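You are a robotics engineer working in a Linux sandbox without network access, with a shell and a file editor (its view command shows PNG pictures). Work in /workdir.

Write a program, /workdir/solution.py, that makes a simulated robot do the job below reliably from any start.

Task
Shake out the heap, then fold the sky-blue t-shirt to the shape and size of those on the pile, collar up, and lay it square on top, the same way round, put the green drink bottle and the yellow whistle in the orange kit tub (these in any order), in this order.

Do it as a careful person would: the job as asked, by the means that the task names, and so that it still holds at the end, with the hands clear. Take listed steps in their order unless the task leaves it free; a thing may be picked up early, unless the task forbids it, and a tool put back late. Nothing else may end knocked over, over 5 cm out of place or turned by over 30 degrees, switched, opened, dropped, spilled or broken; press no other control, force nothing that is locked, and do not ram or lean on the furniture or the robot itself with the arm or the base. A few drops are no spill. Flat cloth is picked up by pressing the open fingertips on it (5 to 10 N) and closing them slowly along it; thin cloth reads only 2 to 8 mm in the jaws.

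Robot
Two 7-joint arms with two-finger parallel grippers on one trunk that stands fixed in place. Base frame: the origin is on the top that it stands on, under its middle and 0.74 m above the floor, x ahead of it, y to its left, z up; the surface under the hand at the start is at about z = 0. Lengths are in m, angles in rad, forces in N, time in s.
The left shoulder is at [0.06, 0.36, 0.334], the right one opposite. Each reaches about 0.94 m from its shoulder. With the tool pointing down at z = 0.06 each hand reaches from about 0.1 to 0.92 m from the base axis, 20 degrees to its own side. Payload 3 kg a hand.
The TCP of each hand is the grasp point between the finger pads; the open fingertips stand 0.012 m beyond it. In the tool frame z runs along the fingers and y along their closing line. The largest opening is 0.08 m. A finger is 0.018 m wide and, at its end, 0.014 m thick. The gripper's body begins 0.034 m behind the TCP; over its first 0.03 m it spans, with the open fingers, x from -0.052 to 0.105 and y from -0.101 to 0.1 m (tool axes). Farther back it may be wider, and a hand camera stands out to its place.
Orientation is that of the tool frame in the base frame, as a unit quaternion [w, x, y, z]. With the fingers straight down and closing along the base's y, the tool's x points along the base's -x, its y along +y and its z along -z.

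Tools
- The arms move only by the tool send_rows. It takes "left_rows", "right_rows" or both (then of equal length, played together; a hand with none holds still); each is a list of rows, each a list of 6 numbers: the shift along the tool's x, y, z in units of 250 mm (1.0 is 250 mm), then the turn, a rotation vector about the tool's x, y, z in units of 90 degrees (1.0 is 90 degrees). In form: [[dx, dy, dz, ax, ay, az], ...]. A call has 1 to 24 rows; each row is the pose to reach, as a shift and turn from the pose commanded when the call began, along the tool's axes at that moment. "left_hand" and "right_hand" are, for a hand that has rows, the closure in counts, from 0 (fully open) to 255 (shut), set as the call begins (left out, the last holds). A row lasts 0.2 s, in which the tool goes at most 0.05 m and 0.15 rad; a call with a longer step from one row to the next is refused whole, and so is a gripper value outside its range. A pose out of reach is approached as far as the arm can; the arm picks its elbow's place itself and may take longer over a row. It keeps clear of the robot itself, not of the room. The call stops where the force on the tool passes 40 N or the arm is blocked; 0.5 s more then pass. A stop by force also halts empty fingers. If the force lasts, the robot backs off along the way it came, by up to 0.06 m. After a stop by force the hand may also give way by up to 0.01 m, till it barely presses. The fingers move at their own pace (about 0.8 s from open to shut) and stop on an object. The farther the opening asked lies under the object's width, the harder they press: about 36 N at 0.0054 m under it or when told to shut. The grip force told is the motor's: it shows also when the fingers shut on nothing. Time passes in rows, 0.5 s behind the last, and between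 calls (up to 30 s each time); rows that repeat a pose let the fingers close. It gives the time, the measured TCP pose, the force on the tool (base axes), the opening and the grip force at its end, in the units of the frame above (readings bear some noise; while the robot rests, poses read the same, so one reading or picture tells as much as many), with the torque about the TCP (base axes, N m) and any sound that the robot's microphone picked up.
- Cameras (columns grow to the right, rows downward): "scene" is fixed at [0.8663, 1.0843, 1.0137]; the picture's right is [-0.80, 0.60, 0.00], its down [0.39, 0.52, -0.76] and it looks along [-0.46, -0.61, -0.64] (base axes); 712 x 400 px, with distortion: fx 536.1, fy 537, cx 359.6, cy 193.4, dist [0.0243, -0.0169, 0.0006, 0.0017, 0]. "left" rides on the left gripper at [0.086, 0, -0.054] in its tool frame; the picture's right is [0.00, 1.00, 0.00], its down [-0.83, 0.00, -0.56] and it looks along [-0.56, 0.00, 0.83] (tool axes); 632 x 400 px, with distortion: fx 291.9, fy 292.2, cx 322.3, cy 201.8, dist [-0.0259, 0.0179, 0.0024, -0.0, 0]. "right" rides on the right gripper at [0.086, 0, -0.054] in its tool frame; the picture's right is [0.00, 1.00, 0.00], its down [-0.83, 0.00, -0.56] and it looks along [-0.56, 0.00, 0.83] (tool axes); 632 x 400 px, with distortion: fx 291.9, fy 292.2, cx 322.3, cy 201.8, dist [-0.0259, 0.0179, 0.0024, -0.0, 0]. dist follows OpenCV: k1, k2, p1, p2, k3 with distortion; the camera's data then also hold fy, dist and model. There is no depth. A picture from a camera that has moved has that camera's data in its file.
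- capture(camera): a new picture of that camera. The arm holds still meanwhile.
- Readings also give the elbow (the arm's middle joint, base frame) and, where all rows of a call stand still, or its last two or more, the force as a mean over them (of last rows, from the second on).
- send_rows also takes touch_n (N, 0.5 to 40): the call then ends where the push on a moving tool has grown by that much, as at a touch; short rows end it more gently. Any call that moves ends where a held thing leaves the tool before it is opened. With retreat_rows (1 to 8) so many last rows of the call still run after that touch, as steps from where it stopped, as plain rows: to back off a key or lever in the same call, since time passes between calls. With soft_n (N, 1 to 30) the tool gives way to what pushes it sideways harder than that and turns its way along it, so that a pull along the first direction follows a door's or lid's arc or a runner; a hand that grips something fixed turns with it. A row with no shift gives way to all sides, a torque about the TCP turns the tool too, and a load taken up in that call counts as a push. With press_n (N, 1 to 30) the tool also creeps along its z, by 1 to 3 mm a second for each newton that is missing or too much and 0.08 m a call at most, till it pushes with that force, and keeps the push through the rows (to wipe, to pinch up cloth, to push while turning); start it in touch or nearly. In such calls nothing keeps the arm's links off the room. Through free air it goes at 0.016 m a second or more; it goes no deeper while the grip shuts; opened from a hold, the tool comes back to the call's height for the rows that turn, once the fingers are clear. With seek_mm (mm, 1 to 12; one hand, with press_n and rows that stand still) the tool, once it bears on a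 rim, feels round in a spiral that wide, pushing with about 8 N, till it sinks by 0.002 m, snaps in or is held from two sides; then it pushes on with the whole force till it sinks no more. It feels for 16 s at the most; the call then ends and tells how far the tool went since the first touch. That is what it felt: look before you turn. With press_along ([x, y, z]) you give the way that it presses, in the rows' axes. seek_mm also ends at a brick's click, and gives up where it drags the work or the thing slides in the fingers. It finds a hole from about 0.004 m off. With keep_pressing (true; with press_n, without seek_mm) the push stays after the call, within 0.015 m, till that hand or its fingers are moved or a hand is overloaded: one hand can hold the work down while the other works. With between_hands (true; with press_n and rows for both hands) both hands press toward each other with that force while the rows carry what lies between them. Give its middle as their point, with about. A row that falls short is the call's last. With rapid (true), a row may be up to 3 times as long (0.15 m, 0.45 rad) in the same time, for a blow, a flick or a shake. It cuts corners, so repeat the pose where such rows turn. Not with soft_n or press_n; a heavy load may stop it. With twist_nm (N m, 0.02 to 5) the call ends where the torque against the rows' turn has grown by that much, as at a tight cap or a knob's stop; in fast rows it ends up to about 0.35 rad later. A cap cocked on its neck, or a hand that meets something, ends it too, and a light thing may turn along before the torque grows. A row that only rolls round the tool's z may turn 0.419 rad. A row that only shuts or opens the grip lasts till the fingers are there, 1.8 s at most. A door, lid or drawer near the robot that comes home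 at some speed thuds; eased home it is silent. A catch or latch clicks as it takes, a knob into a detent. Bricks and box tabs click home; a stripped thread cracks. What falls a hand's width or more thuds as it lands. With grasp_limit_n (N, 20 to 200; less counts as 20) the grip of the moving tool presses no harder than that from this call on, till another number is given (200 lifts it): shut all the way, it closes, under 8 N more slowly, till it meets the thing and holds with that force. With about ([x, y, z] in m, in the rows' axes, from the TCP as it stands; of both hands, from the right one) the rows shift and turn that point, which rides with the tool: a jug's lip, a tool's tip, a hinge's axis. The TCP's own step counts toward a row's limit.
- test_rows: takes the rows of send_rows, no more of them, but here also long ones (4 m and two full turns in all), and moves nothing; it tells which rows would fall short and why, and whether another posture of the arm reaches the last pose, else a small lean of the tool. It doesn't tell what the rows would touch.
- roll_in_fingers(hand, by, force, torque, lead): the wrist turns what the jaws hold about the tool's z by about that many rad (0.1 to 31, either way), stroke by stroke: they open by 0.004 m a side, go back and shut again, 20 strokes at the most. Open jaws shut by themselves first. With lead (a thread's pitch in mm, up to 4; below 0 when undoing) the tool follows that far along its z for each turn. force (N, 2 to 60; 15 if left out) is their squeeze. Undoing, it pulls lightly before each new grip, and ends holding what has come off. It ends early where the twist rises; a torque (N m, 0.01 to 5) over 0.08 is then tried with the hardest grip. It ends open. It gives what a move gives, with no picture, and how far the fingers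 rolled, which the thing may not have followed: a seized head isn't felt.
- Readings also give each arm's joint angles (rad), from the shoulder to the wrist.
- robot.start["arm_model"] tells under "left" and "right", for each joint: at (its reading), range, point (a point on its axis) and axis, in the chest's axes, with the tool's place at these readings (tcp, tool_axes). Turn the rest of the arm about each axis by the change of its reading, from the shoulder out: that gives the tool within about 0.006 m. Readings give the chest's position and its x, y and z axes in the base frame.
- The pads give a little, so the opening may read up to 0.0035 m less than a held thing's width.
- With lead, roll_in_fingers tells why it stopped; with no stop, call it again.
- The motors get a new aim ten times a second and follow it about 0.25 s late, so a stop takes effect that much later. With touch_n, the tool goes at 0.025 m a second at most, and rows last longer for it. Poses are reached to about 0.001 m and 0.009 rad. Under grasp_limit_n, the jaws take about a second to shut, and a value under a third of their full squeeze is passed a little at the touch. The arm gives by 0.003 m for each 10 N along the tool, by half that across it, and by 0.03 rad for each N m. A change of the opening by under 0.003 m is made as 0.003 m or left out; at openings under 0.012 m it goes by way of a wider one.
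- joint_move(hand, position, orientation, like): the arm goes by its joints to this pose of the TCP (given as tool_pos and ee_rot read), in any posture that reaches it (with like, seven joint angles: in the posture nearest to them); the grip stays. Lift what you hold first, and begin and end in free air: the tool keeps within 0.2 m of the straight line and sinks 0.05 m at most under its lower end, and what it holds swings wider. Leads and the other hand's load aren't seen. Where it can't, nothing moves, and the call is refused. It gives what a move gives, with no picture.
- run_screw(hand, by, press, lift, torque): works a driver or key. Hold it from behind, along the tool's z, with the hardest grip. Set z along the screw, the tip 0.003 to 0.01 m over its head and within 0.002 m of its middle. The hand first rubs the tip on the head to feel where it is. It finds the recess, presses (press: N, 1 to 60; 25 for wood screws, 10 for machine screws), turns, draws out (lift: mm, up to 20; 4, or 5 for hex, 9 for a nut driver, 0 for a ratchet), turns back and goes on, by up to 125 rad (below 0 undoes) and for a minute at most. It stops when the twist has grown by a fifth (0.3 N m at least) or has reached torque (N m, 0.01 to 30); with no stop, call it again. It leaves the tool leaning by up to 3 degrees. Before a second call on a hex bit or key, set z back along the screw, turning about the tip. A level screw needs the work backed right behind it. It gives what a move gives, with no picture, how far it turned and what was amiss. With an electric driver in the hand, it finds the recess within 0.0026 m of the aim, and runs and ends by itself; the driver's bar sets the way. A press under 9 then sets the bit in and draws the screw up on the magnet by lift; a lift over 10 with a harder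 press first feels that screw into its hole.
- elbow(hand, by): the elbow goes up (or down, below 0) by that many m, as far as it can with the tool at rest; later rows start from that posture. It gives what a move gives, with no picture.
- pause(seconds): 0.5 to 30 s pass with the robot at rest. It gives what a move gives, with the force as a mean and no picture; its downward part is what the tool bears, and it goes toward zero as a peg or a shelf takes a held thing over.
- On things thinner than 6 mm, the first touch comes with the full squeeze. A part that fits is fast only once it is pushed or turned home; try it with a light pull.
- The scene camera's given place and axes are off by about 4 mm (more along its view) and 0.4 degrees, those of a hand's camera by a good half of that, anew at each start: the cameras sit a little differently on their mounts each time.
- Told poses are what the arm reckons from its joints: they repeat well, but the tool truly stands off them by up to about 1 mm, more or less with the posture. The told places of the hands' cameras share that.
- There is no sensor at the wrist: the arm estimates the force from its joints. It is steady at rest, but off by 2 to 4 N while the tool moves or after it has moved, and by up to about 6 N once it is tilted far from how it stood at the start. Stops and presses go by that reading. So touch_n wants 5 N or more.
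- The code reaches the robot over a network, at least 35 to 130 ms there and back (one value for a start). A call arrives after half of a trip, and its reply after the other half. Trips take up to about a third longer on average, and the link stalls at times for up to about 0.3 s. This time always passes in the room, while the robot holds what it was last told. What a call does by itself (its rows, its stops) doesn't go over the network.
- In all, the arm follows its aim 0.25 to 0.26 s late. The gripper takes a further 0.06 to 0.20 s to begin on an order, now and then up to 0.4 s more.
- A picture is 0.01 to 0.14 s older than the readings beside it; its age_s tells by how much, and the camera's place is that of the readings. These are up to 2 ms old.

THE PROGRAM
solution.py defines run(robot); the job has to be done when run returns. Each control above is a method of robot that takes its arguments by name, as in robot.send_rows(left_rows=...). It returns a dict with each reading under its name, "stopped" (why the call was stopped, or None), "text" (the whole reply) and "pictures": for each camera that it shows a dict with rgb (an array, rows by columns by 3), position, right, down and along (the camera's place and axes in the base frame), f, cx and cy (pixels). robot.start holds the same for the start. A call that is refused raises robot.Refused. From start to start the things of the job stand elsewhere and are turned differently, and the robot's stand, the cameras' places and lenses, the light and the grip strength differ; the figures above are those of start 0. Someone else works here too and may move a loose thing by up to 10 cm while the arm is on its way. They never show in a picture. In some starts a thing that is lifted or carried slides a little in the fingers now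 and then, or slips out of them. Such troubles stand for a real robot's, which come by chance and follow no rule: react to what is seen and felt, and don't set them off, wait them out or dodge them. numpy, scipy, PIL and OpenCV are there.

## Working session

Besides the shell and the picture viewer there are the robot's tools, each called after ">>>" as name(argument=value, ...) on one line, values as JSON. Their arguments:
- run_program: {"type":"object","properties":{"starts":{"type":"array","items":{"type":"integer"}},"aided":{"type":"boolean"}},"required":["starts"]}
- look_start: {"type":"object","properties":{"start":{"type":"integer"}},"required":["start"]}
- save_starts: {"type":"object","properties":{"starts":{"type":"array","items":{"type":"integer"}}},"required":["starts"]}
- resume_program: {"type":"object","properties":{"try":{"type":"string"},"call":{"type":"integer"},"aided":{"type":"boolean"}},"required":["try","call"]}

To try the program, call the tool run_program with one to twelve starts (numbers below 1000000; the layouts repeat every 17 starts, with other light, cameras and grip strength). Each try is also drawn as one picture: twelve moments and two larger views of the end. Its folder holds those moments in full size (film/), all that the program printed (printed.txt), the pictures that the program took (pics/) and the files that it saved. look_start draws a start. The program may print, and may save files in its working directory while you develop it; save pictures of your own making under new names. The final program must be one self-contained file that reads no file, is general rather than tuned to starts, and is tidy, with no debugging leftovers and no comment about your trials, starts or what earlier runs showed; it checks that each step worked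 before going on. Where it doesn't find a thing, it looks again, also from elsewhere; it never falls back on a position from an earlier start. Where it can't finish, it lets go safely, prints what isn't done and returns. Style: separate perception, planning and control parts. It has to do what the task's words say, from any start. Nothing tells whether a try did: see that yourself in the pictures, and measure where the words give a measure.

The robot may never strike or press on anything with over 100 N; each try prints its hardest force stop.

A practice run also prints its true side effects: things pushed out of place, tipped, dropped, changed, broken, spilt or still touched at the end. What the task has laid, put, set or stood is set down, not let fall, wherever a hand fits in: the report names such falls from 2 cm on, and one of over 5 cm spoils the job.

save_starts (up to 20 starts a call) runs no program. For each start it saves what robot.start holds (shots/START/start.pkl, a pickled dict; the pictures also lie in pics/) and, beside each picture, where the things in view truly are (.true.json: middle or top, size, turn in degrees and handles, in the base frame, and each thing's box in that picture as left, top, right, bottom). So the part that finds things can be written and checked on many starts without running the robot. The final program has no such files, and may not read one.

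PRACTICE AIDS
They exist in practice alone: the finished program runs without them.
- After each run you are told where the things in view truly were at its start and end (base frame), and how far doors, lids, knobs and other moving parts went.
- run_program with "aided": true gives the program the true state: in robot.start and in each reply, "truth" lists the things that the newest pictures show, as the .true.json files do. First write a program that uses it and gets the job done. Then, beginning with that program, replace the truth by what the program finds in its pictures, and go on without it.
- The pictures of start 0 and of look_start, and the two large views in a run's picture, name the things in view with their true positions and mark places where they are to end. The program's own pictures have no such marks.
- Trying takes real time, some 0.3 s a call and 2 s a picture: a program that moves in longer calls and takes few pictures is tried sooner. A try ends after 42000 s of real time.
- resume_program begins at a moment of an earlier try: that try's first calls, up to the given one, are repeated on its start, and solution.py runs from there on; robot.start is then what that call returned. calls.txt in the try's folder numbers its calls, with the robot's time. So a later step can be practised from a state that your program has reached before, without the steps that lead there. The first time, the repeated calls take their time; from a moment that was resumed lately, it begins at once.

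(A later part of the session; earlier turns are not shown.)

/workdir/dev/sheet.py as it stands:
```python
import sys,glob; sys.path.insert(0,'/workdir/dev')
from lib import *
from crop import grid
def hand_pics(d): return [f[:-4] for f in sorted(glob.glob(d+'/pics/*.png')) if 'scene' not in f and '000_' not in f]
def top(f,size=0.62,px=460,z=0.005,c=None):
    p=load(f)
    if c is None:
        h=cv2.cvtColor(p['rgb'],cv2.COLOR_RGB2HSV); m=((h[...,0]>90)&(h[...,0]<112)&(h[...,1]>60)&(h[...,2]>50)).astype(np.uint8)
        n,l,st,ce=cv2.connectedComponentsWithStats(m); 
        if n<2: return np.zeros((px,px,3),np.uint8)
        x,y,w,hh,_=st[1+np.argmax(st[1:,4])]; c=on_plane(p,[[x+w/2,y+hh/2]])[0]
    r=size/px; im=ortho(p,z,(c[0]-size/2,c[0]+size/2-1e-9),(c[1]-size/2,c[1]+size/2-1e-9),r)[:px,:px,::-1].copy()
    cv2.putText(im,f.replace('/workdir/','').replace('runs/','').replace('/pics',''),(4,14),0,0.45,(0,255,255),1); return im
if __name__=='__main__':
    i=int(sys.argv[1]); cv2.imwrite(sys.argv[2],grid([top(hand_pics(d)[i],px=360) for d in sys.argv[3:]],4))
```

```bash
cd /workdir; cat dev/src/0_head.py | sed -n 1,137p; cat dev/src/2_map.py
```

```text
"""Shake out and fold a t-shirt, lay it on the pile, and pack the kit tub.

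Parts: geometry, perception (hand cameras), planning, control, and the job itself.
Lengths are in m and angles in rad, in the base frame unless noted otherwise.
"""
from collections import namedtuple
from copy import copy

import cv2
import numpy as np
from scipy import ndimage
from scipy.optimize import least_squares
from scipy.spatial.transform import Rotation

# --- The robot ---
HANDS = ("left", "right")
SIDE = {"left": 1.0, "right": -1.0}
SHOULDER = {"left": np.array([0.06, 0.36]), "right": np.array([0.06, -0.36])}
SHOULDER_Z = 0.334
REACH = (0.29, 0.79)        # from the shoulder's axis, fingers straight down
WRIST_REACH = (0.224, 0.7)  # of the wrist, from the shoulder
FLANGE = 0.207              # from the TCP back to the wrist
SHOULDER_ROOM = 0.24        # what a wrist keeps from the other shoulder's axis
TRUNK_ROOM = 0.14           # ... and from the trunk's
LOW_CLEARANCE = 0.18        # what a hand at the table keeps from the other arm
HIGH_CLEARANCE = 0.225      # ... and one that is lifted
NARROWEST = 0.076           # half the least distance of two hands that face each other
FULL_GAP = 0.08
TIP = 0.012                 # the fingertips stand this far beyond the TCP
CAMERA_PLACE = np.array([0.086, 0.0, -0.054])
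CAMERA_TILT = np.arctan2(0.56, 0.83)
# The hand's body from above, as discs: (along the heading, along the closing line, radius).
HAND_BODY = np.array([[0, -0.08, 0.03], [0, -0.04, 0.032], [0, 0.04, 0.032], [0, 0.08, 0.03],
                      [0.028, 0, 0.028], [-0.045, 0, 0.025], [-0.082, 0, 0.026]])

# --- The things ---
LAYER = 0.0022              # thickness of the cloth
HEM_HALF = 0.1625
SHIRT_LENGTH = 0.435
# One half of the flat shirt: (across, along from the hem to the collar).
SHIRT_HALF = np.array([[HEM_HALF, 0.0], [0.162, 0.25], [0.2, 0.245], [0.238, 0.335],
                       [0.15, 0.402], [0.055, SHIRT_LENGTH], [0.02, 0.42]])
SHIRT_OUTLINE = np.vstack([SHIRT_HALF, SHIRT_HALF[::-1] * [-1, 1]])
# ... and the part of it that has to be there for the shirt to count as flat.
SHIRT_BODY = np.array([[0.13, 0.03], [0.13, 0.35], [0.06, 0.39]])
NECK_WIDTH = 0.1
CORNER_INSET = 0.013        # from a corner along the edge to the middle of the fingers
PILE_TOP = 0.05
PILE_BOARD = np.array([0.21, 0.25])
EDGE_TOLERANCE, OVERHANG = 0.025, 0.015     # of a neat fold: for its size and edges, and for what sticks out
COLLAR_RISE = 0.006         # the collar's corners stand out that much on the shirts of the pile, too
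TUB_SIZE = np.array([0.12, 0.16])
TUB_RIM = 0.058
TUB_FLOOR = 0.012
BOARD_TOP = 0.008
BOTTLE_RADIUS = 0.027
BOTTLE_PROFILE = ((0.002, 0.026), (0.1, BOTTLE_RADIUS), (0.128, 0.02), (0.14, 0.006))   # (height, radius)
BOTTLE_MIDDLE, BOTTLE_CAP = 0.06, 0.124


class Trouble(Exception):
    """A step did not work and cannot be repeated."""


class Spoilt(Exception):
    """The shirt has to be spread out again."""


# =============================================================================
# Geometry
# =============================================================================

def unit(v):
    return np.asarray(v, float) / max(np.linalg.norm(v), 1e-9)


def norm(v):
    return float(np.linalg.norm(v))


def bearing(v):
    return float(np.arctan2(v[1], v[0]))


def toward(angle):
    return np.array([np.cos(angle), np.sin(angle)])


def wrap(angle):
    return (angle + np.pi) % (2 * np.pi) - np.pi


def at(point, z):
    return np.array([point[0], point[1], z])


def other(hand):
    return "right" if hand == "left" else "left"


def rectangle(half_width, start, end):
    return np.array([[half_width, start], [half_width, end], [-half_width, end], [-half_width, start]])


def centred_rectangle(size):
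    return rectangle(size[0] / 2, -size[1] / 2, size[1] / 2)


def along_polygon(corners, spacing):
    """Points spread evenly along a closed polygon."""
    closed = np.vstack([corners, corners[:1]])
    run = np.r_[0, np.cumsum(np.linalg.norm(np.diff(closed, axis=0), axis=1))]
    steps = np.linspace(0, run[-1], max(int(run[-1] / spacing), 4), endpoint=False)
    return np.column_stack([np.interp(steps, run, closed[:, k]) for k in (0, 1)])


class Frame(namedtuple("Frame", "origin angle")):
    """A frame on the table. Local points are (across, along); `angle` is the bearing of along."""

    @property
    def along(self):
        return toward(self.angle)

    @property
    def across(self):
        return toward(self.angle - np.pi / 2)

    def world(self, local):
        return self.origin + np.asarray(local, float) @ np.array([self.across, self.along])

    def local(self, points):
        return (np.asarray(points, float) - self.origin) @ np.array([self.across, self.along]).T

    def shifted(self, across, along):
        return Frame(self.world([across, along]), self.angle)


# --- The table and what stands on it ---

class TableMap:
    """What covers each cell of the table, and how far each cell is from obstacles."""

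    CELL = 0.005
    MIDDLE, HALF = np.array([0.35, 0.0]), np.array([0.6, 1.0])
    KINDS = ("unseen", "other", "table", "shirt", "wood", "white", "orange", "yellow", "green")

    def __init__(self, views):
        tops = [TopView(v, self.MIDDLE, self.HALF, 0.0, self.CELL, v.cast) for v in views]
        self.tops, self.xy = tops, tops[0].xy
        self.kind = np.zeros(self.xy.shape[:2], int)
        nearest = np.full(self.kind.shape, np.inf)
        for view, top in zip(views, tops):
            slant = np.where(top.seen, np.linalg.norm(self.xy - view.origin[:2], axis=-1), np.inf)
            kind = np.ones_like(self.kind)
            for number, name in enumerate(self.KINDS[2:], 2):
                kind[top.mask(name)] = number
            self.kind = np.where(slant < nearest, kind, self.kind)
            nearest = np.minimum(nearest, slant)

        surface = self.patch(self.of("table"), 0.1)
        if surface is None:
            raise Trouble("the table top is not in view")
        self.low, self.high = self.xy[surface].min(0), self.xy[surface].max(0)
        self.low[0] = min(self.low[0], 0.0)
        self.middle = np.array([0.43, np.clip((self.low[1] + self.high[1]) / 2, -0.06, 0.06)])
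        self.on_table = ((self.xy >= self.low) & (self.xy <= self.high)).all(-1)
        self.robot = np.min([np.linalg.norm(self.xy - s, axis=-1) - 0.1 for s in SHOULDER.values()]
                            + [np.linalg.norm(self.xy, axis=-1) - 0.06], axis=0) < 0

        # Whatever stands beside the table may be tall.
        beside = (self.xy[..., 1] < self.low[1] - 0.05) | (self.xy[..., 1] > self.high[1] + 0.05)
        things = self.on_table & ndimage.binary_opening(~self.of("unseen", "table", "shirt"), iterations=2)
        # The hand's body just clears the pile's rounded edge.
        raised = self.on_table & (ndimage.binary_dilation(ndimage.binary_opening(self.of("orange", "green")))
                                  | ndimage.binary_erosion(self.of("white"), iterations=3))
        self.cloth_room = self._distance(things | self.robot | ~self.on_table)
        self.finger_room = self._distance(things | self.robot | beside)
        self.hand_room = self._distance(raised | self.robot | beside)

    def _distance(self, blocked):
        return (ndimage.distance_transform_edt(~blocked) - ndimage.distance_transform_edt(blocked)) * self.CELL

    def with_pile(self, frame):
        """A copy of the map with the pile standing in that frame as well."""
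        board = (np.abs(frame.local(self.xy)) < PILE_BOARD / 2).all(-1)
        later, distance = copy(self), self._distance(board)
        later.cloth_room = np.minimum(self.cloth_room, distance)
        later.hand_room = np.minimum(self.hand_room, distance + 0.01)
        return later

    def of(self, *names):
        return np.isin(self.kind, [self.KINDS.index(name) for name in names])

    def patch(self, mask, least_area):
        labels, count = ndimage.label(ndimage.binary_opening(mask))
        sizes = np.bincount(labels.ravel())[1:] * self.CELL ** 2
        return labels == 1 + np.argmax(sizes) if count and sizes.max() >= least_area else None

    def spot(self, material, least_area):
        """Roughly where a thing of that material is, or None."""
        # A highlight may wash it out in the view that the map is made of there.
        for mask in [self.of(material)] + [top.mask(material) for top in self.tops]:
            patch = self.patch(mask & self.on_table & ~self.robot, least_area)
            if patch is not None:
                return self.xy[patch].mean(0)
        return None

    def within(self, points, inset):
        """The points, moved in to at least that far from the table's edges."""
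        return np.clip(points, self.low + inset, self.high - inset)

    def room(self, field, points):
        cells = np.round((np.asarray(points)[..., :2] - self.xy[0, 0]) / self.CELL).astype(int)
        return field[np.clip(cells[..., 0], 0, field.shape[0] - 1), np.clip(cells[..., 1], 0, field.shape[1] - 1)]

    def clear_edge(self, edge, inward):
        """A point on the cloth's edge, moved in till a finger just outside it comes down on nothing else."""
        points = edge + np.linspace(0, 0.05, 11)[:, None] * inward
        return points[np.argmax(np.minimum(self.room(self.finger_room, points - 0.01 * inward), 0.012))]

    def hand_clearance(self, points, yaw):
        """How far the body of a hand at table level stays from all that stands higher than it."""
        heading, closing = toward(yaw), toward(yaw + np.pi / 2)
        return np.min([self.room(self.hand_room, points + a * heading + b * closing) - radius
                       for a, b, radius in HAND_BODY], axis=0)
```

```bash
cd /workdir; sed -n 1,125p dev/src/4_planning.py; echo ......; sed -n '/--- The kit/,$p' dev/src/4_planning.py
```

```text
# =============================================================================
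# Planning
# =============================================================================
# A hand's way is an array of waypoints (x, y, z, yaw, pitch). Yaw is the heading, square to the
# closing line and away from the camera; pitch tips the fingers toward the heading.

SAFE_Z = 0.19               # clears the standing bottle
UP = np.array([0, 0, 0.09, 0, 0])       # from a waypoint to where the hand hovers over it
PINCH_Z = TIP + 0.0015      # the fingertips bear on one layer of cloth, but never on the bare table
PINCH_GAP = 0.034           # opening for a pinch at a single edge
THICK_GAP = 0.045           # ... at a folded one
HEAP_GAP = 0.05             # ... and in the heap
CORNER_DEPTHS = (0.03, 0.045, 0.022)    # how far in from a corner to pinch, by the number of misses
PINCH_OUTSIDE = 0.003       # the outer finger comes down this far outside the edge
LIGHT_GIVE, FIRM_GIVE = 0.0017, 0.003   # the arm gives like a spring: these make about 6 and 10 N
FOLD_SLACK = 0.007          # cloth that a fold's bend takes up
COMB_HEIGHT = 0.005
COMB_GAP = 0.018
COMB_LENGTH = 0.04
FLAP_COMB, FLAP_CLIMB = 0.035, 0.008    # the stroke that lays out the edge of a side, and how far it rises
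FLAP_LAYERS = (2, 3)        # of cloth under the first and the second side, where they land
LAY_LEAD = 0.03             # how far a shirt is dragged as it is trailed down
LAY_END_Z = TIP + COMB_HEIGHT + LAYER
WIDEST_SPAN, WIDEST_LANDING = 0.56, 0.45        # between two hands that shake the shirt out
SIDE_ARC, CROSS_ARC = 0.95, 0.8
SIDE_BEND = 0.008           # what the bend of a folded side adds to the width
CROSS_CREASE = 0.258        # from the collar; taking the fold in the fingers rolls it back from there
CLOSE_PITCHES = (0.1, 0.17, 0.24)       # keep the wrists of two facing hands apart; the least that does is used
CARRY_PITCH = 0.3           # ... and when they are high up
CARRY_GAP = 0.04            # opening for a pinch at the last fold
CARRY_HANG = 0.225          # how far the folded shirt hangs down from the hands
CARRY_BEFORE = 0.035        # the collar falls away from the hands by that much as it lands
CARRY_SHORT = 0.021         # the fold falls out of the fingers that far beyond them
CARRY_END_Z, CARRY_SPEED = 0.026, 0.16
PILE_SPARE = 0.05
LAY_SPEED, FOLD_SPEED = 0.3, 0.2
FACING, ABREAST, ANY_TURN = (0.0,), (np.pi / 2, -np.pi / 2), (0.0, 0.5, -0.5, 1.0, -1.0)

# A way to trail the shirt down, in the frame in which it comes to lie: where the hands hold it,
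# which way they travel, how far it hangs down from them, and the headings that they may have.
Lay = namedtuple("Lay", "holds travel hang yaws")
HEM_HOLD = HEM_HALF - PINCH_GAP + PINCH_OUTSIDE
HEM_LAY = Lay(np.array([[-HEM_HOLD, CORNER_INSET], [HEM_HOLD, CORNER_INSET]]), np.array([0, -1]), 0.43, (0, np.pi))
SLEEVE_LAY = Lay(np.array([[-0.215, 0.3], [0.215, 0.3]]), np.array([0, 1]), 0.32, np.arange(4) * np.pi / 2)
SIDE_LAYS = {side: Lay(np.array([[side * HEM_HOLD, CORNER_INSET], [side * HEM_HOLD, 0.28]]), np.array([side, 0]), 0.38,
                       (0, np.pi)) for side in (-1, 1)}


def waypoint(point, z, yaw, pitch=0.0):
    return np.array([point[0], point[1], z, yaw, pitch])


def pinch_depth(gap=PINCH_GAP):
    """How far inside the edge the cloth is held after a pinch."""
    return gap - PINCH_OUTSIDE


def edge_grasp(table, edge, inward):
    """Where the cloth is held after a pinch at its edge."""
    return table.clear_edge(edge, inward) + pinch_depth() * inward


def reach_margin(hand, points, spare=0.0):
    """How far inside the hand's reach the points are; `spare` is what leaning the hand may add."""
    points = np.asarray(points)[..., :2]
    own, foreign = (np.linalg.norm(points - SHOULDER[h], axis=-1) for h in (hand, other(hand)))
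    free = np.min([own - REACH[0], REACH[1] - own, foreign - SHOULDER_ROOM], axis=0) + spare
    return np.minimum(free, np.linalg.norm(points, axis=-1) - TRUNK_ROOM)


def arm_clearance(hand, point, obstacle):
    """How far an obstacle stays from the upper part of the arm whose hand is at a point."""
    arm, offset = 0.7 * (point - SHOULDER[hand]), obstacle - SHOULDER[hand]
    nearest = np.clip((offset * arm).sum(-1) / (arm * arm).sum(-1), 0, 1)[..., None] * arm
    return np.linalg.norm(offset - nearest, axis=-1)


def pair_margin(left, right, spare=0.0, clearance=LOW_CLEARANCE):
    """Margin for both hands to be at their points at once, without the arms meeting."""
    apart = np.linalg.norm(left - right, axis=-1)
    uncrossed = left[..., 1] - right[..., 1] + np.interp(apart, [0.15, 0.28], [-0.07, 0.06])
    return np.min([reach_margin("left", left, spare), reach_margin("right", right, spare), uncrossed,
                   arm_clearance("left", left, right) - clearance,
                   arm_clearance("right", right, left) - clearance], axis=0)


def shared(first, second):
    """Two points, in their order, each under the hand that takes it."""
    hands = HANDS if pair_margin(first, second, 0.02) >= pair_margin(second, first, 0.02) else HANDS[::-1]
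    return dict(zip(hands, (first, second)))


def within_wrist(hand, way):
    """The way with its yaws unwrapped and placed best in the wrist's range, and the margin left."""
    way = np.array(way, float)
    way[:, 3] = np.unwrap(way[:, 3])
    offset = way[:, :2] - SHOULDER[hand]
    turn = way[:, 3] - np.unwrap(np.arctan2(offset[:, 1], offset[:, 0])) + SIDE[hand] * 0.83
    shift = -2 * np.pi * np.round((turn.max() + turn.min()) / (4 * np.pi))
    way[:, 3] += shift
    return way, 2.75 - np.abs(turn + shift).max()


def best_heading(table, hand, way, yaws):
    """The way turned by that of the yaws which suits the wrist and the surroundings best."""
    def merit(yaw):
        turned, margin = within_wrist(hand, way + [0, 0, 0, yaw, 0])
        low = [table.hand_clearance(w[:2], w[3]) for w in turned if w[2] < 0.025]
        return min([0.1 * margin, 0.025] + low) - 0.002 * yaws.index(yaw)

    return within_wrist(hand, way + [0, 0, 0, max(yaws, key=merit), 0])[0]


def facing_pair(middle, axis, apart, z, pitch=0.0):
    """Waypoints of two hands that face each other; `axis` is the bearing from right to left."""
    return {hand: waypoint(middle + SIDE[hand] * apart / 2 * toward(axis), z, axis - np.pi * (hand == "left"), pitch)
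            for hand in HANDS}


def pair_ways(table, pairs, turns=FACING):
    """The ways through pairs of waypoints, each hand turned by that of the turns which suits it best."""
    return {hand: best_heading(table, hand, np.array([pair[hand] for pair in pairs]), turns) for hand in HANDS}


def pair_line(points):
......
# --- The kit ---

def choose_hand(*points):
    return max(HANDS, key=lambda hand: min(reach_margin(hand, point) for point in points))


def plan_parking(table, bottle, tub, keep_off):
    """A free place for the bottle, far from where the shirt is handled."""
    spots = table.xy[table.of("table") & table.on_table]
    margins = [table.room(table.cloth_room, spots) - 0.065, table.room(table.hand_room, spots) - 0.11,
               spots[:, 0] - 0.2]
    margins += [np.linalg.norm(spots - point, axis=1) - distance for point, distance in keep_off]
    merits = [np.minimum(np.min(margins + [reach_margin(hand, spots) - 0.01], axis=0), 0.015)
              + min(reach_margin(hand, bottle, 0.02), 0) + 0.01 * (hand == choose_hand(tub)) for hand in HANDS]
    return spots[np.argmax(np.max(merits, axis=0) + 0.15 * np.abs(spots[:, 1] - table.middle[1]))]


def any_way_round(point):
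    return [Frame(point, k * np.pi / 4) for k in range(8)]


def tub_places(tub, item, whistle):
    """Frames for a thing in the tub: the whistle goes into a corner, the bottle clear of it."""
    if whistle is None:
        return [Frame(tub.world([u * 0.017, v * 0.034]), tub.angle + np.pi * (v < 0)) for u in (-1, 1) for v in (-1, 1)]
    u, v = np.where(tub.local(whistle) < 0, -1, 1)
    if item.round:
        return [Frame(tub.world([-u * 0.006, -v * 0.028]), angle) for angle in np.arange(12) * np.pi / 6]
    return [Frame(tub.world([-u * 0.001, -v * 0.004]), bearing(tub.world([-u * 0.38, v * 0.92]) - tub.origin))]


def finger_clearance(tub, grasp, opening):
    """How far the open fingers stay from the tub's wall as they come down."""
    fingers = grasp[:2] + np.array([[-1], [1]]) * (opening / 2 + 0.01) * toward(grasp[3] + np.pi / 2)
    return np.linalg.norm(np.maximum(np.abs(tub.local(fingers)) - TUB_SIZE / 2, 0), axis=1).min() - 0.017


def plan_transfers(table, tub, item, opening, places):
    """Ways to take a thing to one of the places, best first: (hand, grasp and release waypoints)."""
    low, choices = item.z < TUB_RIM, []
    for hand in HANDS:
        for turn in np.arange(0, 8, 1 if item.round else 4) * np.pi / 4:
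            for place in places:
                yaw, swing = item.frame.angle + turn, wrap(place.angle - item.frame.angle)
                way, margin = within_wrist(hand, [waypoint(item.frame.origin, item.z, yaw),
                                                  waypoint(place.origin, item.z, yaw + swing)])
                merit = min(0.1 * margin, reach_margin(hand, way).min(), 0.03)
                merit += 0.002 * sum(np.cos(w[3] - bearing(w[:2] - SHOULDER[hand])) for w in way)
                if low:
                    merit += 0.2 * min(table.hand_clearance(way[0, :2], way[0, 3]), 0.01) - 0.025 * abs(np.sin(turn))
                    merit += 5 * min(finger_clearance(tub, way[0], opening), 0)
                choices.append((merit, hand, way))
    return [choice[1:] for choice in sorted(choices, key=lambda choice: -choice[0])]
```

```bash
cd /workdir; cat dev/kitlog.sh; ls -d */026_* 2>/dev/null | head -20; ls; cat dev/batch.py | head -90
```

```text
grep -v "^         h0\|capture\|stops so far\|survey\|look/\|test_rows\|feasible/travel\|>> tub" runs/$1/log.txt | sed 's/real=[0-9]* //; s/g\/_transfer//; s/_put_in_tub//; s/park_bottle//; s/pack//; s/Item(frame=Frame(origin=array//; s/np.float64//; s/\([0-9]\.[0-9][0-9][0-9]\)[0-9]*/\1/g; s/stopped in row [0-9]* ([a-z]* hand)://; s/the force on the tool changed by as much as was asked.*/touch/; s/ t=[0-9.]*//; s/  */ /g; s/array//; s/\/\/*/\//g' | cut -c1-${2:-130}
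runs/026_start1001
runs/026_start1003
runs/026_start1012
runs/026_start1013
runs/026_start1014
runs/026_start1018
runs/026_start1022
runs/026_start15
runs/026_start32
runs/026_start34
runs/026_start49
runs/026_start51
dev
pics
runs
shots
solution.py
start0
viz
import sys; sys.path.insert(0,'/workdir/dev')
from spy import *
import main as M
def batch(robot,variant,limit,redo=False):
    LIMIT[0]=limit
    for k,v in variant.items(): setattr(M,k,v)
    for n in ('item','pile','pile_middle'): tell(M.Eyes,n)
    for n in ('plan_folding_site','plan_first_site','plan_pile_shift','find_hem','fit_flat_shirt','fit_folded_side','shows_print','side_points','bounding_box','end_points'): tell(M,n)
    tell(M,'plan_side_lay',lambda r:(r[0],r[1],r[3])); tell(M.Arms,'pinch'); tell(M.Arms,'push')
    fault=M.stack_fault; forced=['forced']*redo
    def stack_fault(shirt,pile):
        e=np.percentile(pile.frame.local(shirt.outline),[1.5,98.5],axis=0); r=fault(shirt,pile)
        print('STACKED',np.round(1000*(e-[-pile.size/2,pile.size/2])).ravel(),r); return r or (forced.pop() if forced else None)
    M.stack_fault=stack_fault
    M.run(robot)
```

```bash
cd /workdir; sh dev/kitlog.sh 026_start1001 | head -120; cat runs/026_start1001/printed.txt | tail -5; ls runs/026_start1001
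```

```text
 >> item ([ 0.201, -0.111]), angle=0.0), z=0.132, round=True)
 >> feasible ('right', ([[ 0.201, -0.111, 0.132, 0.785, 0. ],
 [ 0.34 , -0.505, 0.132, -0.785, 0. ]]))
[10] _transfer/hover/travel R=[ 0.201 -0.112 0.222] F=[-1 -1 0] g=0.079 q=0.9 -0.7 0.2
[12] / R=[ 0.201 -0.112 0.162] F=[0 0 2] g=0.079 q=0.8 -0.4 0.3
[13] /feel_down R=[ 0.202 -0.111 0.132] F=[0 0 2] g=0.079 q=0.8 -0.3 0.3
[14] /squeeze R=[ 0.202 -0.111 0.132] F=[ 0 -1 2] g=0.041 q=0.8 -0.3 0.3
[15] /_carry R=[ 0.23 -0.138 0.202] F=[-2 1 2] g=0.0 q=0.8 -0.6 0.2 STOP= the held thing left the tool; the commanded pose is now 
[16] /squeeze R=[ 0.23 -0.139 0.202] F=[-1 1 1] g=0.079 q=0.8 -0.6 0.2
[17] / R=[ 0.229 -0.139 0.272] F=[-1 0 -1] g=0.079 q=0.8 -0.8 0.2
 >> _transfer False
 >> item ([ 0.2 , -0.112]), angle=0.0), z=0.132, round=True)
 >> feasible ('right', ([[ 0.2 , -0.112, 0.132, 0.785, 0. ],
 [ 0.34 , -0.505, 0.132, -0.785, 0. ]]))
[25] _transfer/hover/travel R=[ 0.2 -0.112 0.221] F=[2 0 0] g=0.079 q=0.9 -0.7 0.2
[27] / R=[ 0.2 -0.112 0.162] F=[-1 0 2] g=0.079 q=0.9 -0.4 0.2
[28] /feel_down R=[ 0.2 -0.112 0.132] F=[1 0 1] g=0.079 q=0.9 -0.3 0.2
[29] /squeeze R=[ 0.2 -0.112 0.132] F=[1 0 1] g=0.040 q=0.9 -0.3 0.2
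[30] /_carry R=[ 0.339 -0.505 0.189] F=[ 0 0 -1] g=0.040 q=-0.2 -0.5 -0.3
[31] /_carry/feel_down R=[ 0.339 -0.504 0.156] F=[0 0 2] g=0.001 q=-0.2 -0.4 -0.3 STOP= the held thing left the tool; the commande
[32] /squeeze R=[ 0.339 -0.504 0.156] F=[0 0 2] g=0.079 q=-0.2 -0.4 -0.3
[33] / R=[ 0.339 -0.504 0.226] F=[ 1 0 -1] g=0.079 q=-0.3 -0.6 -0.3
 >> _transfer False
 >> item ([ 0.348, -0.521]), angle=0.0), z=0.124, round=True)
 >> item ([ 0.223, -0.239]), angle=-2.151), z=0.016, round=True)
 >> feasible ('left', ([[ 0.223, -0.239, 0.016, 0.205, 0. ],
 [ 0.071, -0.139, 0.016, -2.278, 0. ]]))
[57] _transfer/hover/travel L=[ 0.217 -0.24 0.133] F=[1 1 1] g=0.046 q=1.3 0.4 -0.0
[59] / L=[ 0.217 -0.24 0.078] F=[1 0 0] g=0.046 q=1.3 0.6 -0.0
[60] /feel_down L=[ 0.216 -0.24 0.027] F=[-1 1 3] g=0.046 q=1.3 0.7 -0.0 STOP= touch
[61] / L=[ 0.216 -0.239 0.03 ] F=[1 0 1] g=0.046 q=1.3 0.7 -0.0
[62] /squeeze L=[ 0.216 -0.24 0.032] F=[-2 -1 5] g=0.007 q=1.3 0.7 -0.0
[63] /squeeze L=[ 0.217 -0.239 0.03 ] F=[1 0 1] g=0.046 q=1.3 0.7 -0.0
[64] / L=[ 0.216 -0.239 0.1 ] F=[ 0 0 -1] g=0.046 q=1.4 0.5 -0.0
 >> _transfer False
 >> item ([ 0.234, -0.236]), angle=-2.686), z=0.016, round=True)
 >> feasible ('left', ([[ 0.234, -0.236, 0.016, 0.455, 0. ],
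 [ 0.106, -0.137, 0.016, -1.499, 0. ]]))
[74] _transfer/hover/travel L=[ 0.234 -0.235 0.13 ] F=[ 0 3 -1] g=0.046 q=1.2 0.5 0.1
[76] / L=[ 0.234 -0.236 0.076] F=[1 1 1] g=0.046 q=1.2 0.6 0.1
[77] /feel_down L=[ 0.234 -0.235 0.024] F=[0 0 2] g=0.046 q=1.2 0.7 0.0 STOP= touch
[78] / L=[ 0.234 -0.235 0.027] F=[-1 2 -1] g=0.046 q=1.2 0.7 0.1
[79] /squeeze L=[ 0.234 -0.235 0.027] F=[-1 2 -1] g=0.022 q=1.2 0.7 0.1
[80] /_carry L=[ 0.106 -0.136 0.096] F=[-1 2 2] g=0.022 q=0.9 0.3 0.5
[81] /_carry/feel_down L=[ 0.106 -0.137 0.03 ] F=[ 0 -1 1] g=0.022 q=1.0 0.5 0.4 STOP= touch
[82] /squeeze L=[ 0.106 -0.137 0.03 ] F=[2 0 0] g=0.031 q=1.0 0.5 0.4
[83] / L=[ 0.106 -0.136 0.1 ] F=[2 0 0] g=0.031 q=0.9 0.3 0.5
 >> _transfer True
 >> item ([ 0.348, -0.521]), angle=0.0), z=0.124, round=True)
 >> feasible None
 >> _transfer None
 >> feasible ('right', ([[ 0.348, -0.521, 0.124, -0.785, 0. ],
 [ 0.43 , 0.06 , 0.124, 0.785, 0. ]]))
[111] _transfer/hover/travel R=[ 0.346 -0.523 0.214] F=[-1 -1 1] g=0.079 q=-0.4 -0.5 -0.2
[113] / R=[ 0.346 -0.523 0.155] F=[1 0 2] g=0.079 q=-0.4 -0.3 -0.2
[114] /feel_down R=[ 0.346 -0.522 0.125] F=[-1 0 2] g=0.079 q=-0.3 -0.2 -0.2
[115] /squeeze R=[ 0.346 -0.522 0.125] F=[-1 1 2] g=0.041 q=-0.3 -0.2 -0.2
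[116] /_carry R=[ 0.356 -0.478 0.194] F=[ 0 -1 1] g=0.0 q=-0.3 -0.5 -0.1 STOP= the held thing left the tool; the commanded pose is
[117] /squeeze R=[ 0.356 -0.479 0.194] F=[-1 0 2] g=0.079 q=-0.3 -0.5 -0.1
[118] / R=[ 0.355 -0.478 0.264] F=[ 0 0 -1] g=0.079 q=-0.3 -0.7 -0.1
 >> _transfer False
 >> item ([ 0.344, -0.526]), angle=0.0), z=0.124, round=True)
 >> feasible None
 >> _transfer None
 >> feasible ('right', ([[ 0.344, -0.526, 0.124, -0.785, 0. ],
 [ 0.43 , 0.06 , 0.124, 0.785, 0. ]]))
[144] _transfer/hover/travel R=[ 0.343 -0.525 0.214] F=[0 1 1] g=0.079 q=-0.4 -0.5 -0.1
[146] / R=[ 0.343 -0.525 0.154] F=[-1 0 2] g=0.079 q=-0.4 -0.3 -0.2
[147] /feel_down R=[ 0.343 -0.526 0.124] F=[ 1 -1 3] g=0.079 q=-0.4 -0.2 -0.2
[148] /squeeze R=[ 0.343 -0.526 0.124] F=[1 0 3] g=0.041 q=-0.4 -0.2 -0.2
[149] /_carry R=[ 0.394 -0.237 0.195] F=[ 0 -2 0] g=0.0 q=0.2 -0.3 0.2 STOP= the held thing left the tool; the commanded pose is n
[150] /squeeze R=[ 0.394 -0.237 0.194] F=[ 0 -2 0] g=0.079 q=0.2 -0.3 0.2
[151] / R=[ 0.393 -0.237 0.265] F=[-1 0 0] g=0.079 q=0.2 -0.5 0.2
 >> _transfer False
 >> item ([ 0.419, -0.226]), angle=(1.225)), z=0.027, round=False)
 >> feasible ('right', ([[ 0.419, -0.226, 0.027, 1.225, 0. ],
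 [ 0.43 , 0.06 , 0.027, 0.785, 0. ]]))
[161] _transfer/hover/travel R=[ 0.418 -0.226 0.13 ] F=[1 0 1] g=0.079 q=0.5 -0.1 -0.1
 >> _transfer False
 >> item ([ 0.419, -0.226]), angle=(1.227)), z=0.027, round=False)
 >> feasible ('left', ([[ 0.419, -0.226, 0.027, -1.914, 0. ],
 [ 0.091, -0.176, 0.027, -1.115, 0. ]]))
[172] _transfer/hover/travel L=[ 0.416 -0.228 0.13 ] F=[-2 0 0] g=0.079 q=0.8 0.7 0.3
[174] / L=[ 0.417 -0.228 0.076] F=[ 1 -1 3] g=0.079 q=0.8 0.8 0.2
[175] /feel_down L=[ 0.417 -0.229 0.027] F=[1 0 2] g=0.079 q=0.8 0.9 0.2
[176] /squeeze L=[ 0.417 -0.229 0.027] F=[1 0 0] g=0.051 q=0.8 0.9 0.2
[177] /_carry L=[ 0.367 -0.22 0.109] F=[0 0 2] g=0.0 q=0.8 0.6 0.3 STOP= the held thing left the tool; the commanded pose is now t
[178] /squeeze L=[ 0.367 -0.22 0.109] F=[0 0 1] g=0.079 q=0.8 0.6 0.3
[179] / L=[ 0.367 -0.22 0.179] F=[ 0 1 -2] g=0.079 q=0.8 0.5 0.4
 >> _transfer False
 >> item ([ 0.459, -0.243]), angle=(1.250)), z=0.027, round=False)
 >> feasible ('left', ([[ 0.459, -0.243, 0.027, -1.891, 0. ],
 [ 0.091, -0.177, 0.027, -1.107, 0. ]]))
[189] _transfer/hover/travel L=[ 0.458 -0.245 0.13 ] F=[0 1 0] g=0.079 q=0.8 0.8 0.2
[191] / L=[ 0.458 -0.243 0.076] F=[ 0 -1 3] g=0.079 q=0.8 0.9 0.2
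[192] /feel_down L=[ 0.459 -0.244 0.027] F=[ 0 -1 0] g=0.079 q=0.8 1.0 0.2
[193] /squeeze L=[ 0.459 -0.244 0.027] F=[-1 0 0] g=0.051 q=0.8 1.0 0.2
[194] /_carry L=[ 0.091 -0.177 0.097] F=[ 0 0 -1] g=0.051 q=1.4 0.3 0.1
[195] /_carry/feel_down L=[ 0.09 -0.178 0.045] F=[-1 0 0] g=0.051 q=1.3 0.5 0.1 STOP= touch
[196] /squeeze L=[ 0.091 -0.178 0.045] F=[ 0 0 -1] g=0.060 q=1.4 0.5 0.1
[197] / L=[ 0.091 -0.177 0.116] F=[-1 0 0] g=0.060 q=1.3 0.3 0.2
 >> _transfer True
[200] travel R=[ 0.359 -0.43 0.499] F=[0 0 0] g=0.079 q=-0.0 -0.8 -0.1
ok
calls.pkl
calls.txt
film
film.png
log.txt
pics
printed.txt
solution.py
truth.pkl
```

```bash
cd /workdir; cat dev/spy.py; cat dev/useq.py; ls dev
```

```text
"""Practice harness: logs every call, with the true state when there is one."""
import sys,time,os,re,traceback,inspect,pickle
import numpy as np
np.set_printoptions(precision=3,suppress=True,linewidth=200)
def start_no(): return int(re.search(r'start(\d+)',os.getcwd()).group(1))
LIMIT=[None]
class Spy:
    def __init__(s,robot,limit=None):
        s.r=robot; s.start=robot.start; s.Refused=robot.Refused; s.n=0; s.t0=time.time(); s.truth={}; s.shown=None; s.limit=limit; s.hist=[]; s.calls=[('start',{},{k:v for k,v in robot.start.items() if k not in ('pictures','truth')})]
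        s.see(robot.start)
    def see(s,r):
        for t in r.get('truth') or []: s.truth[t['name']]=t
    def __getattr__(s,name):
        f=getattr(s.r,name)
        def call(**kw):
            who='/'.join(fr.function for fr in inspect.stack(0)[1:6][::-1] if fr.function not in ('move','go','<lambda>','<listcomp>','inspect','_search','run','_over'))
            if LIMIT[0] and time.time()-s.t0>LIMIT[0]: raise TimeoutError('practice time limit')
            r=f(**kw); s.n+=1; s.see(r); s.calls.append((name,kw,{k:v for k,v in r.items() if k not in ('pictures','truth')})); pickle.dump(s.calls,open('calls.pkl','wb'))
            if name=='capture': print(f'[{s.n}] capture {kw["camera"]} {who}')
            elif 'left_tool_pos' in r:
                hs=[h for h in ('left','right') if h+'_rows' in kw or kw.get('hand')==h]
                print(f"[{s.n}] {who} t={r['t']} real={time.time()-s.t0:.0f} "+' '.join(f"{h[0].upper()}={np.array(r[h+'_tool_pos'])} F={np.round(r[h+'_force']).astype(int)} g={r[h+'_finger_gap']} q={' '.join('%.1f'%v for v in r[h+'_joint angles'][:3])}" for h in hs)+(f" STOP={r['stopped']}" if r['stopped'] else '')+(' '+name if name!='send_rows' else ''))
                extra=[x for x in r['text'].split('\n') if x and not x.startswith(('left_','right_','chest','t:','left joints','right joints','taken'))]
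                if extra and not r['stopped']: print('     ',[e[:200] for e in extra])
            else: print(f'[{s.n}] {name}',r['text'][:200])
            sh=s.truth.get('sky-blue t-shirt')
            if sh:
                line='h0 %s h1 %s s2 %s s3 %s n %s open %s top %s'%(*sh['own_corners'],sh.get('neck'),sh['lies_open'],sh['top_z'])
                if line!=s.shown and name!='capture': print('        ',line); s.shown=line
            if name=='capture': s.hist.append((s.n,dict(s.truth))); pickle.dump(s.hist,open('truth.pkl','wb'))
            return r
        return call
def logged(f):
    def run(robot):
        out=sys.stdout; sys.stdout=open('log.txt','w',buffering=1)
        try: f(Spy(robot)); msg='ok'
        except Exception: traceback.print_exc(file=sys.stdout); msg=traceback.format_exc()[-200:]
        sys.stdout=out; print(msg)
    return run
def tell(obj,name,fmt=lambda r:r):
    f=getattr(obj,name)
    def g(*a,**k):
        r=f(*a,**k); print('  >>',name,None if r is None else fmt(r)); return r
    setattr(obj,name,g)
"""Unaided runs: the pictures taken to look at the shirt. python3 useq.py OUT COLS PX SIZE run_startK[:a-b] ..."""
import sys,glob,re,os; sys.path.insert(0,'/workdir/dev')
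from sheet import *
def blue(p):
    h=cv2.cvtColor(p['rgb'],cv2.COLOR_RGB2HSV); m=((h[...,0]>90)&(h[...,0]<112)&(h[...,1]>60)&(h[...,2]>50)).astype(np.uint8)
    n,l,st,ce=cv2.connectedComponentsWithStats(m)
    if n<2: return None
    k=1+np.argmax(st[1:,4]); return (ce[k],st[k]) if st[k,4]>1500 else None
def looks(d):
    calls=[l.split() for l in open(d+'/calls.txt')]; caps=[(int(c[0]),float(c[1])) for c in calls if c[3]=='capture']; out=[]
    for (n,t),f in zip(caps,hand_pics(d)):
        p=load(f); b=blue(p)
        if b is None or abs(p['position'][2]-0.62)<0.005: continue
        if abs(b[0][0]-320)<110: out.append((n,t,f,p['position'][2]))
    return out
def tile(n,t,f,z,size,px):
    im=top(f,size,px); im[:18]=0; cv2.putText(im,f"{f.split('start')[1].split('/')[0]} c{n} {t:.0f}s {os.path.basename(f)[:5]}",(3,13),0,0.42,(0,255,255),1); return im
if __name__=='__main__':
    cols,px,size=int(sys.argv[2]),int(sys.argv[3]),float(sys.argv[4]); ims=[]
    for a in sys.argv[5:]:
        d,_,r=a.partition(':'); L=looks('/workdir/runs/'+d)
        if r=='low': L=[l for l in L[1:] if l[3]<0.5]
        elif r: lo,hi=map(int,r.split('-')); L=[l for l in L if lo<=l[0]<=hi]
        ims+=[tile(*l,size,px) for l in L]
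        while len(ims)%cols: ims.append(ims[0]*0)
    cv2.imwrite(sys.argv[1],grid(ims,cols))
__pycache__
again.py
batch.py
build.sh
chroma.py
close.py
colstat.py
crop.py
ed.py
firsts.py
flat.pkl
folds.py
heaps.py
heapview.py
hue.py
kin.py
kitlog.sh
lib.py
lint.py
main.py
main_013.py
mock.py
mock_a.py
piles.py
pinches.py
q.py
seq.py
sheet.py
spy.py
src
src_010
src_013
src_021
stacked.py
stub.py
survey_sheet.py
t_ends.py
t_final.py
t_flat.py
t_flat2.py
t_hem.py
t_job.py
t_kit.py
t_neck.py
t_neck2.py
t_outline.py
t_perc.py
t_pile.py
t_plan.py
t_plan2.py
t_sites.py
t_tubend.py
tables.py
tubtrack.py
urep.py
useq.py
uverd.py
v1.py
v2.py
w_kit.py
```

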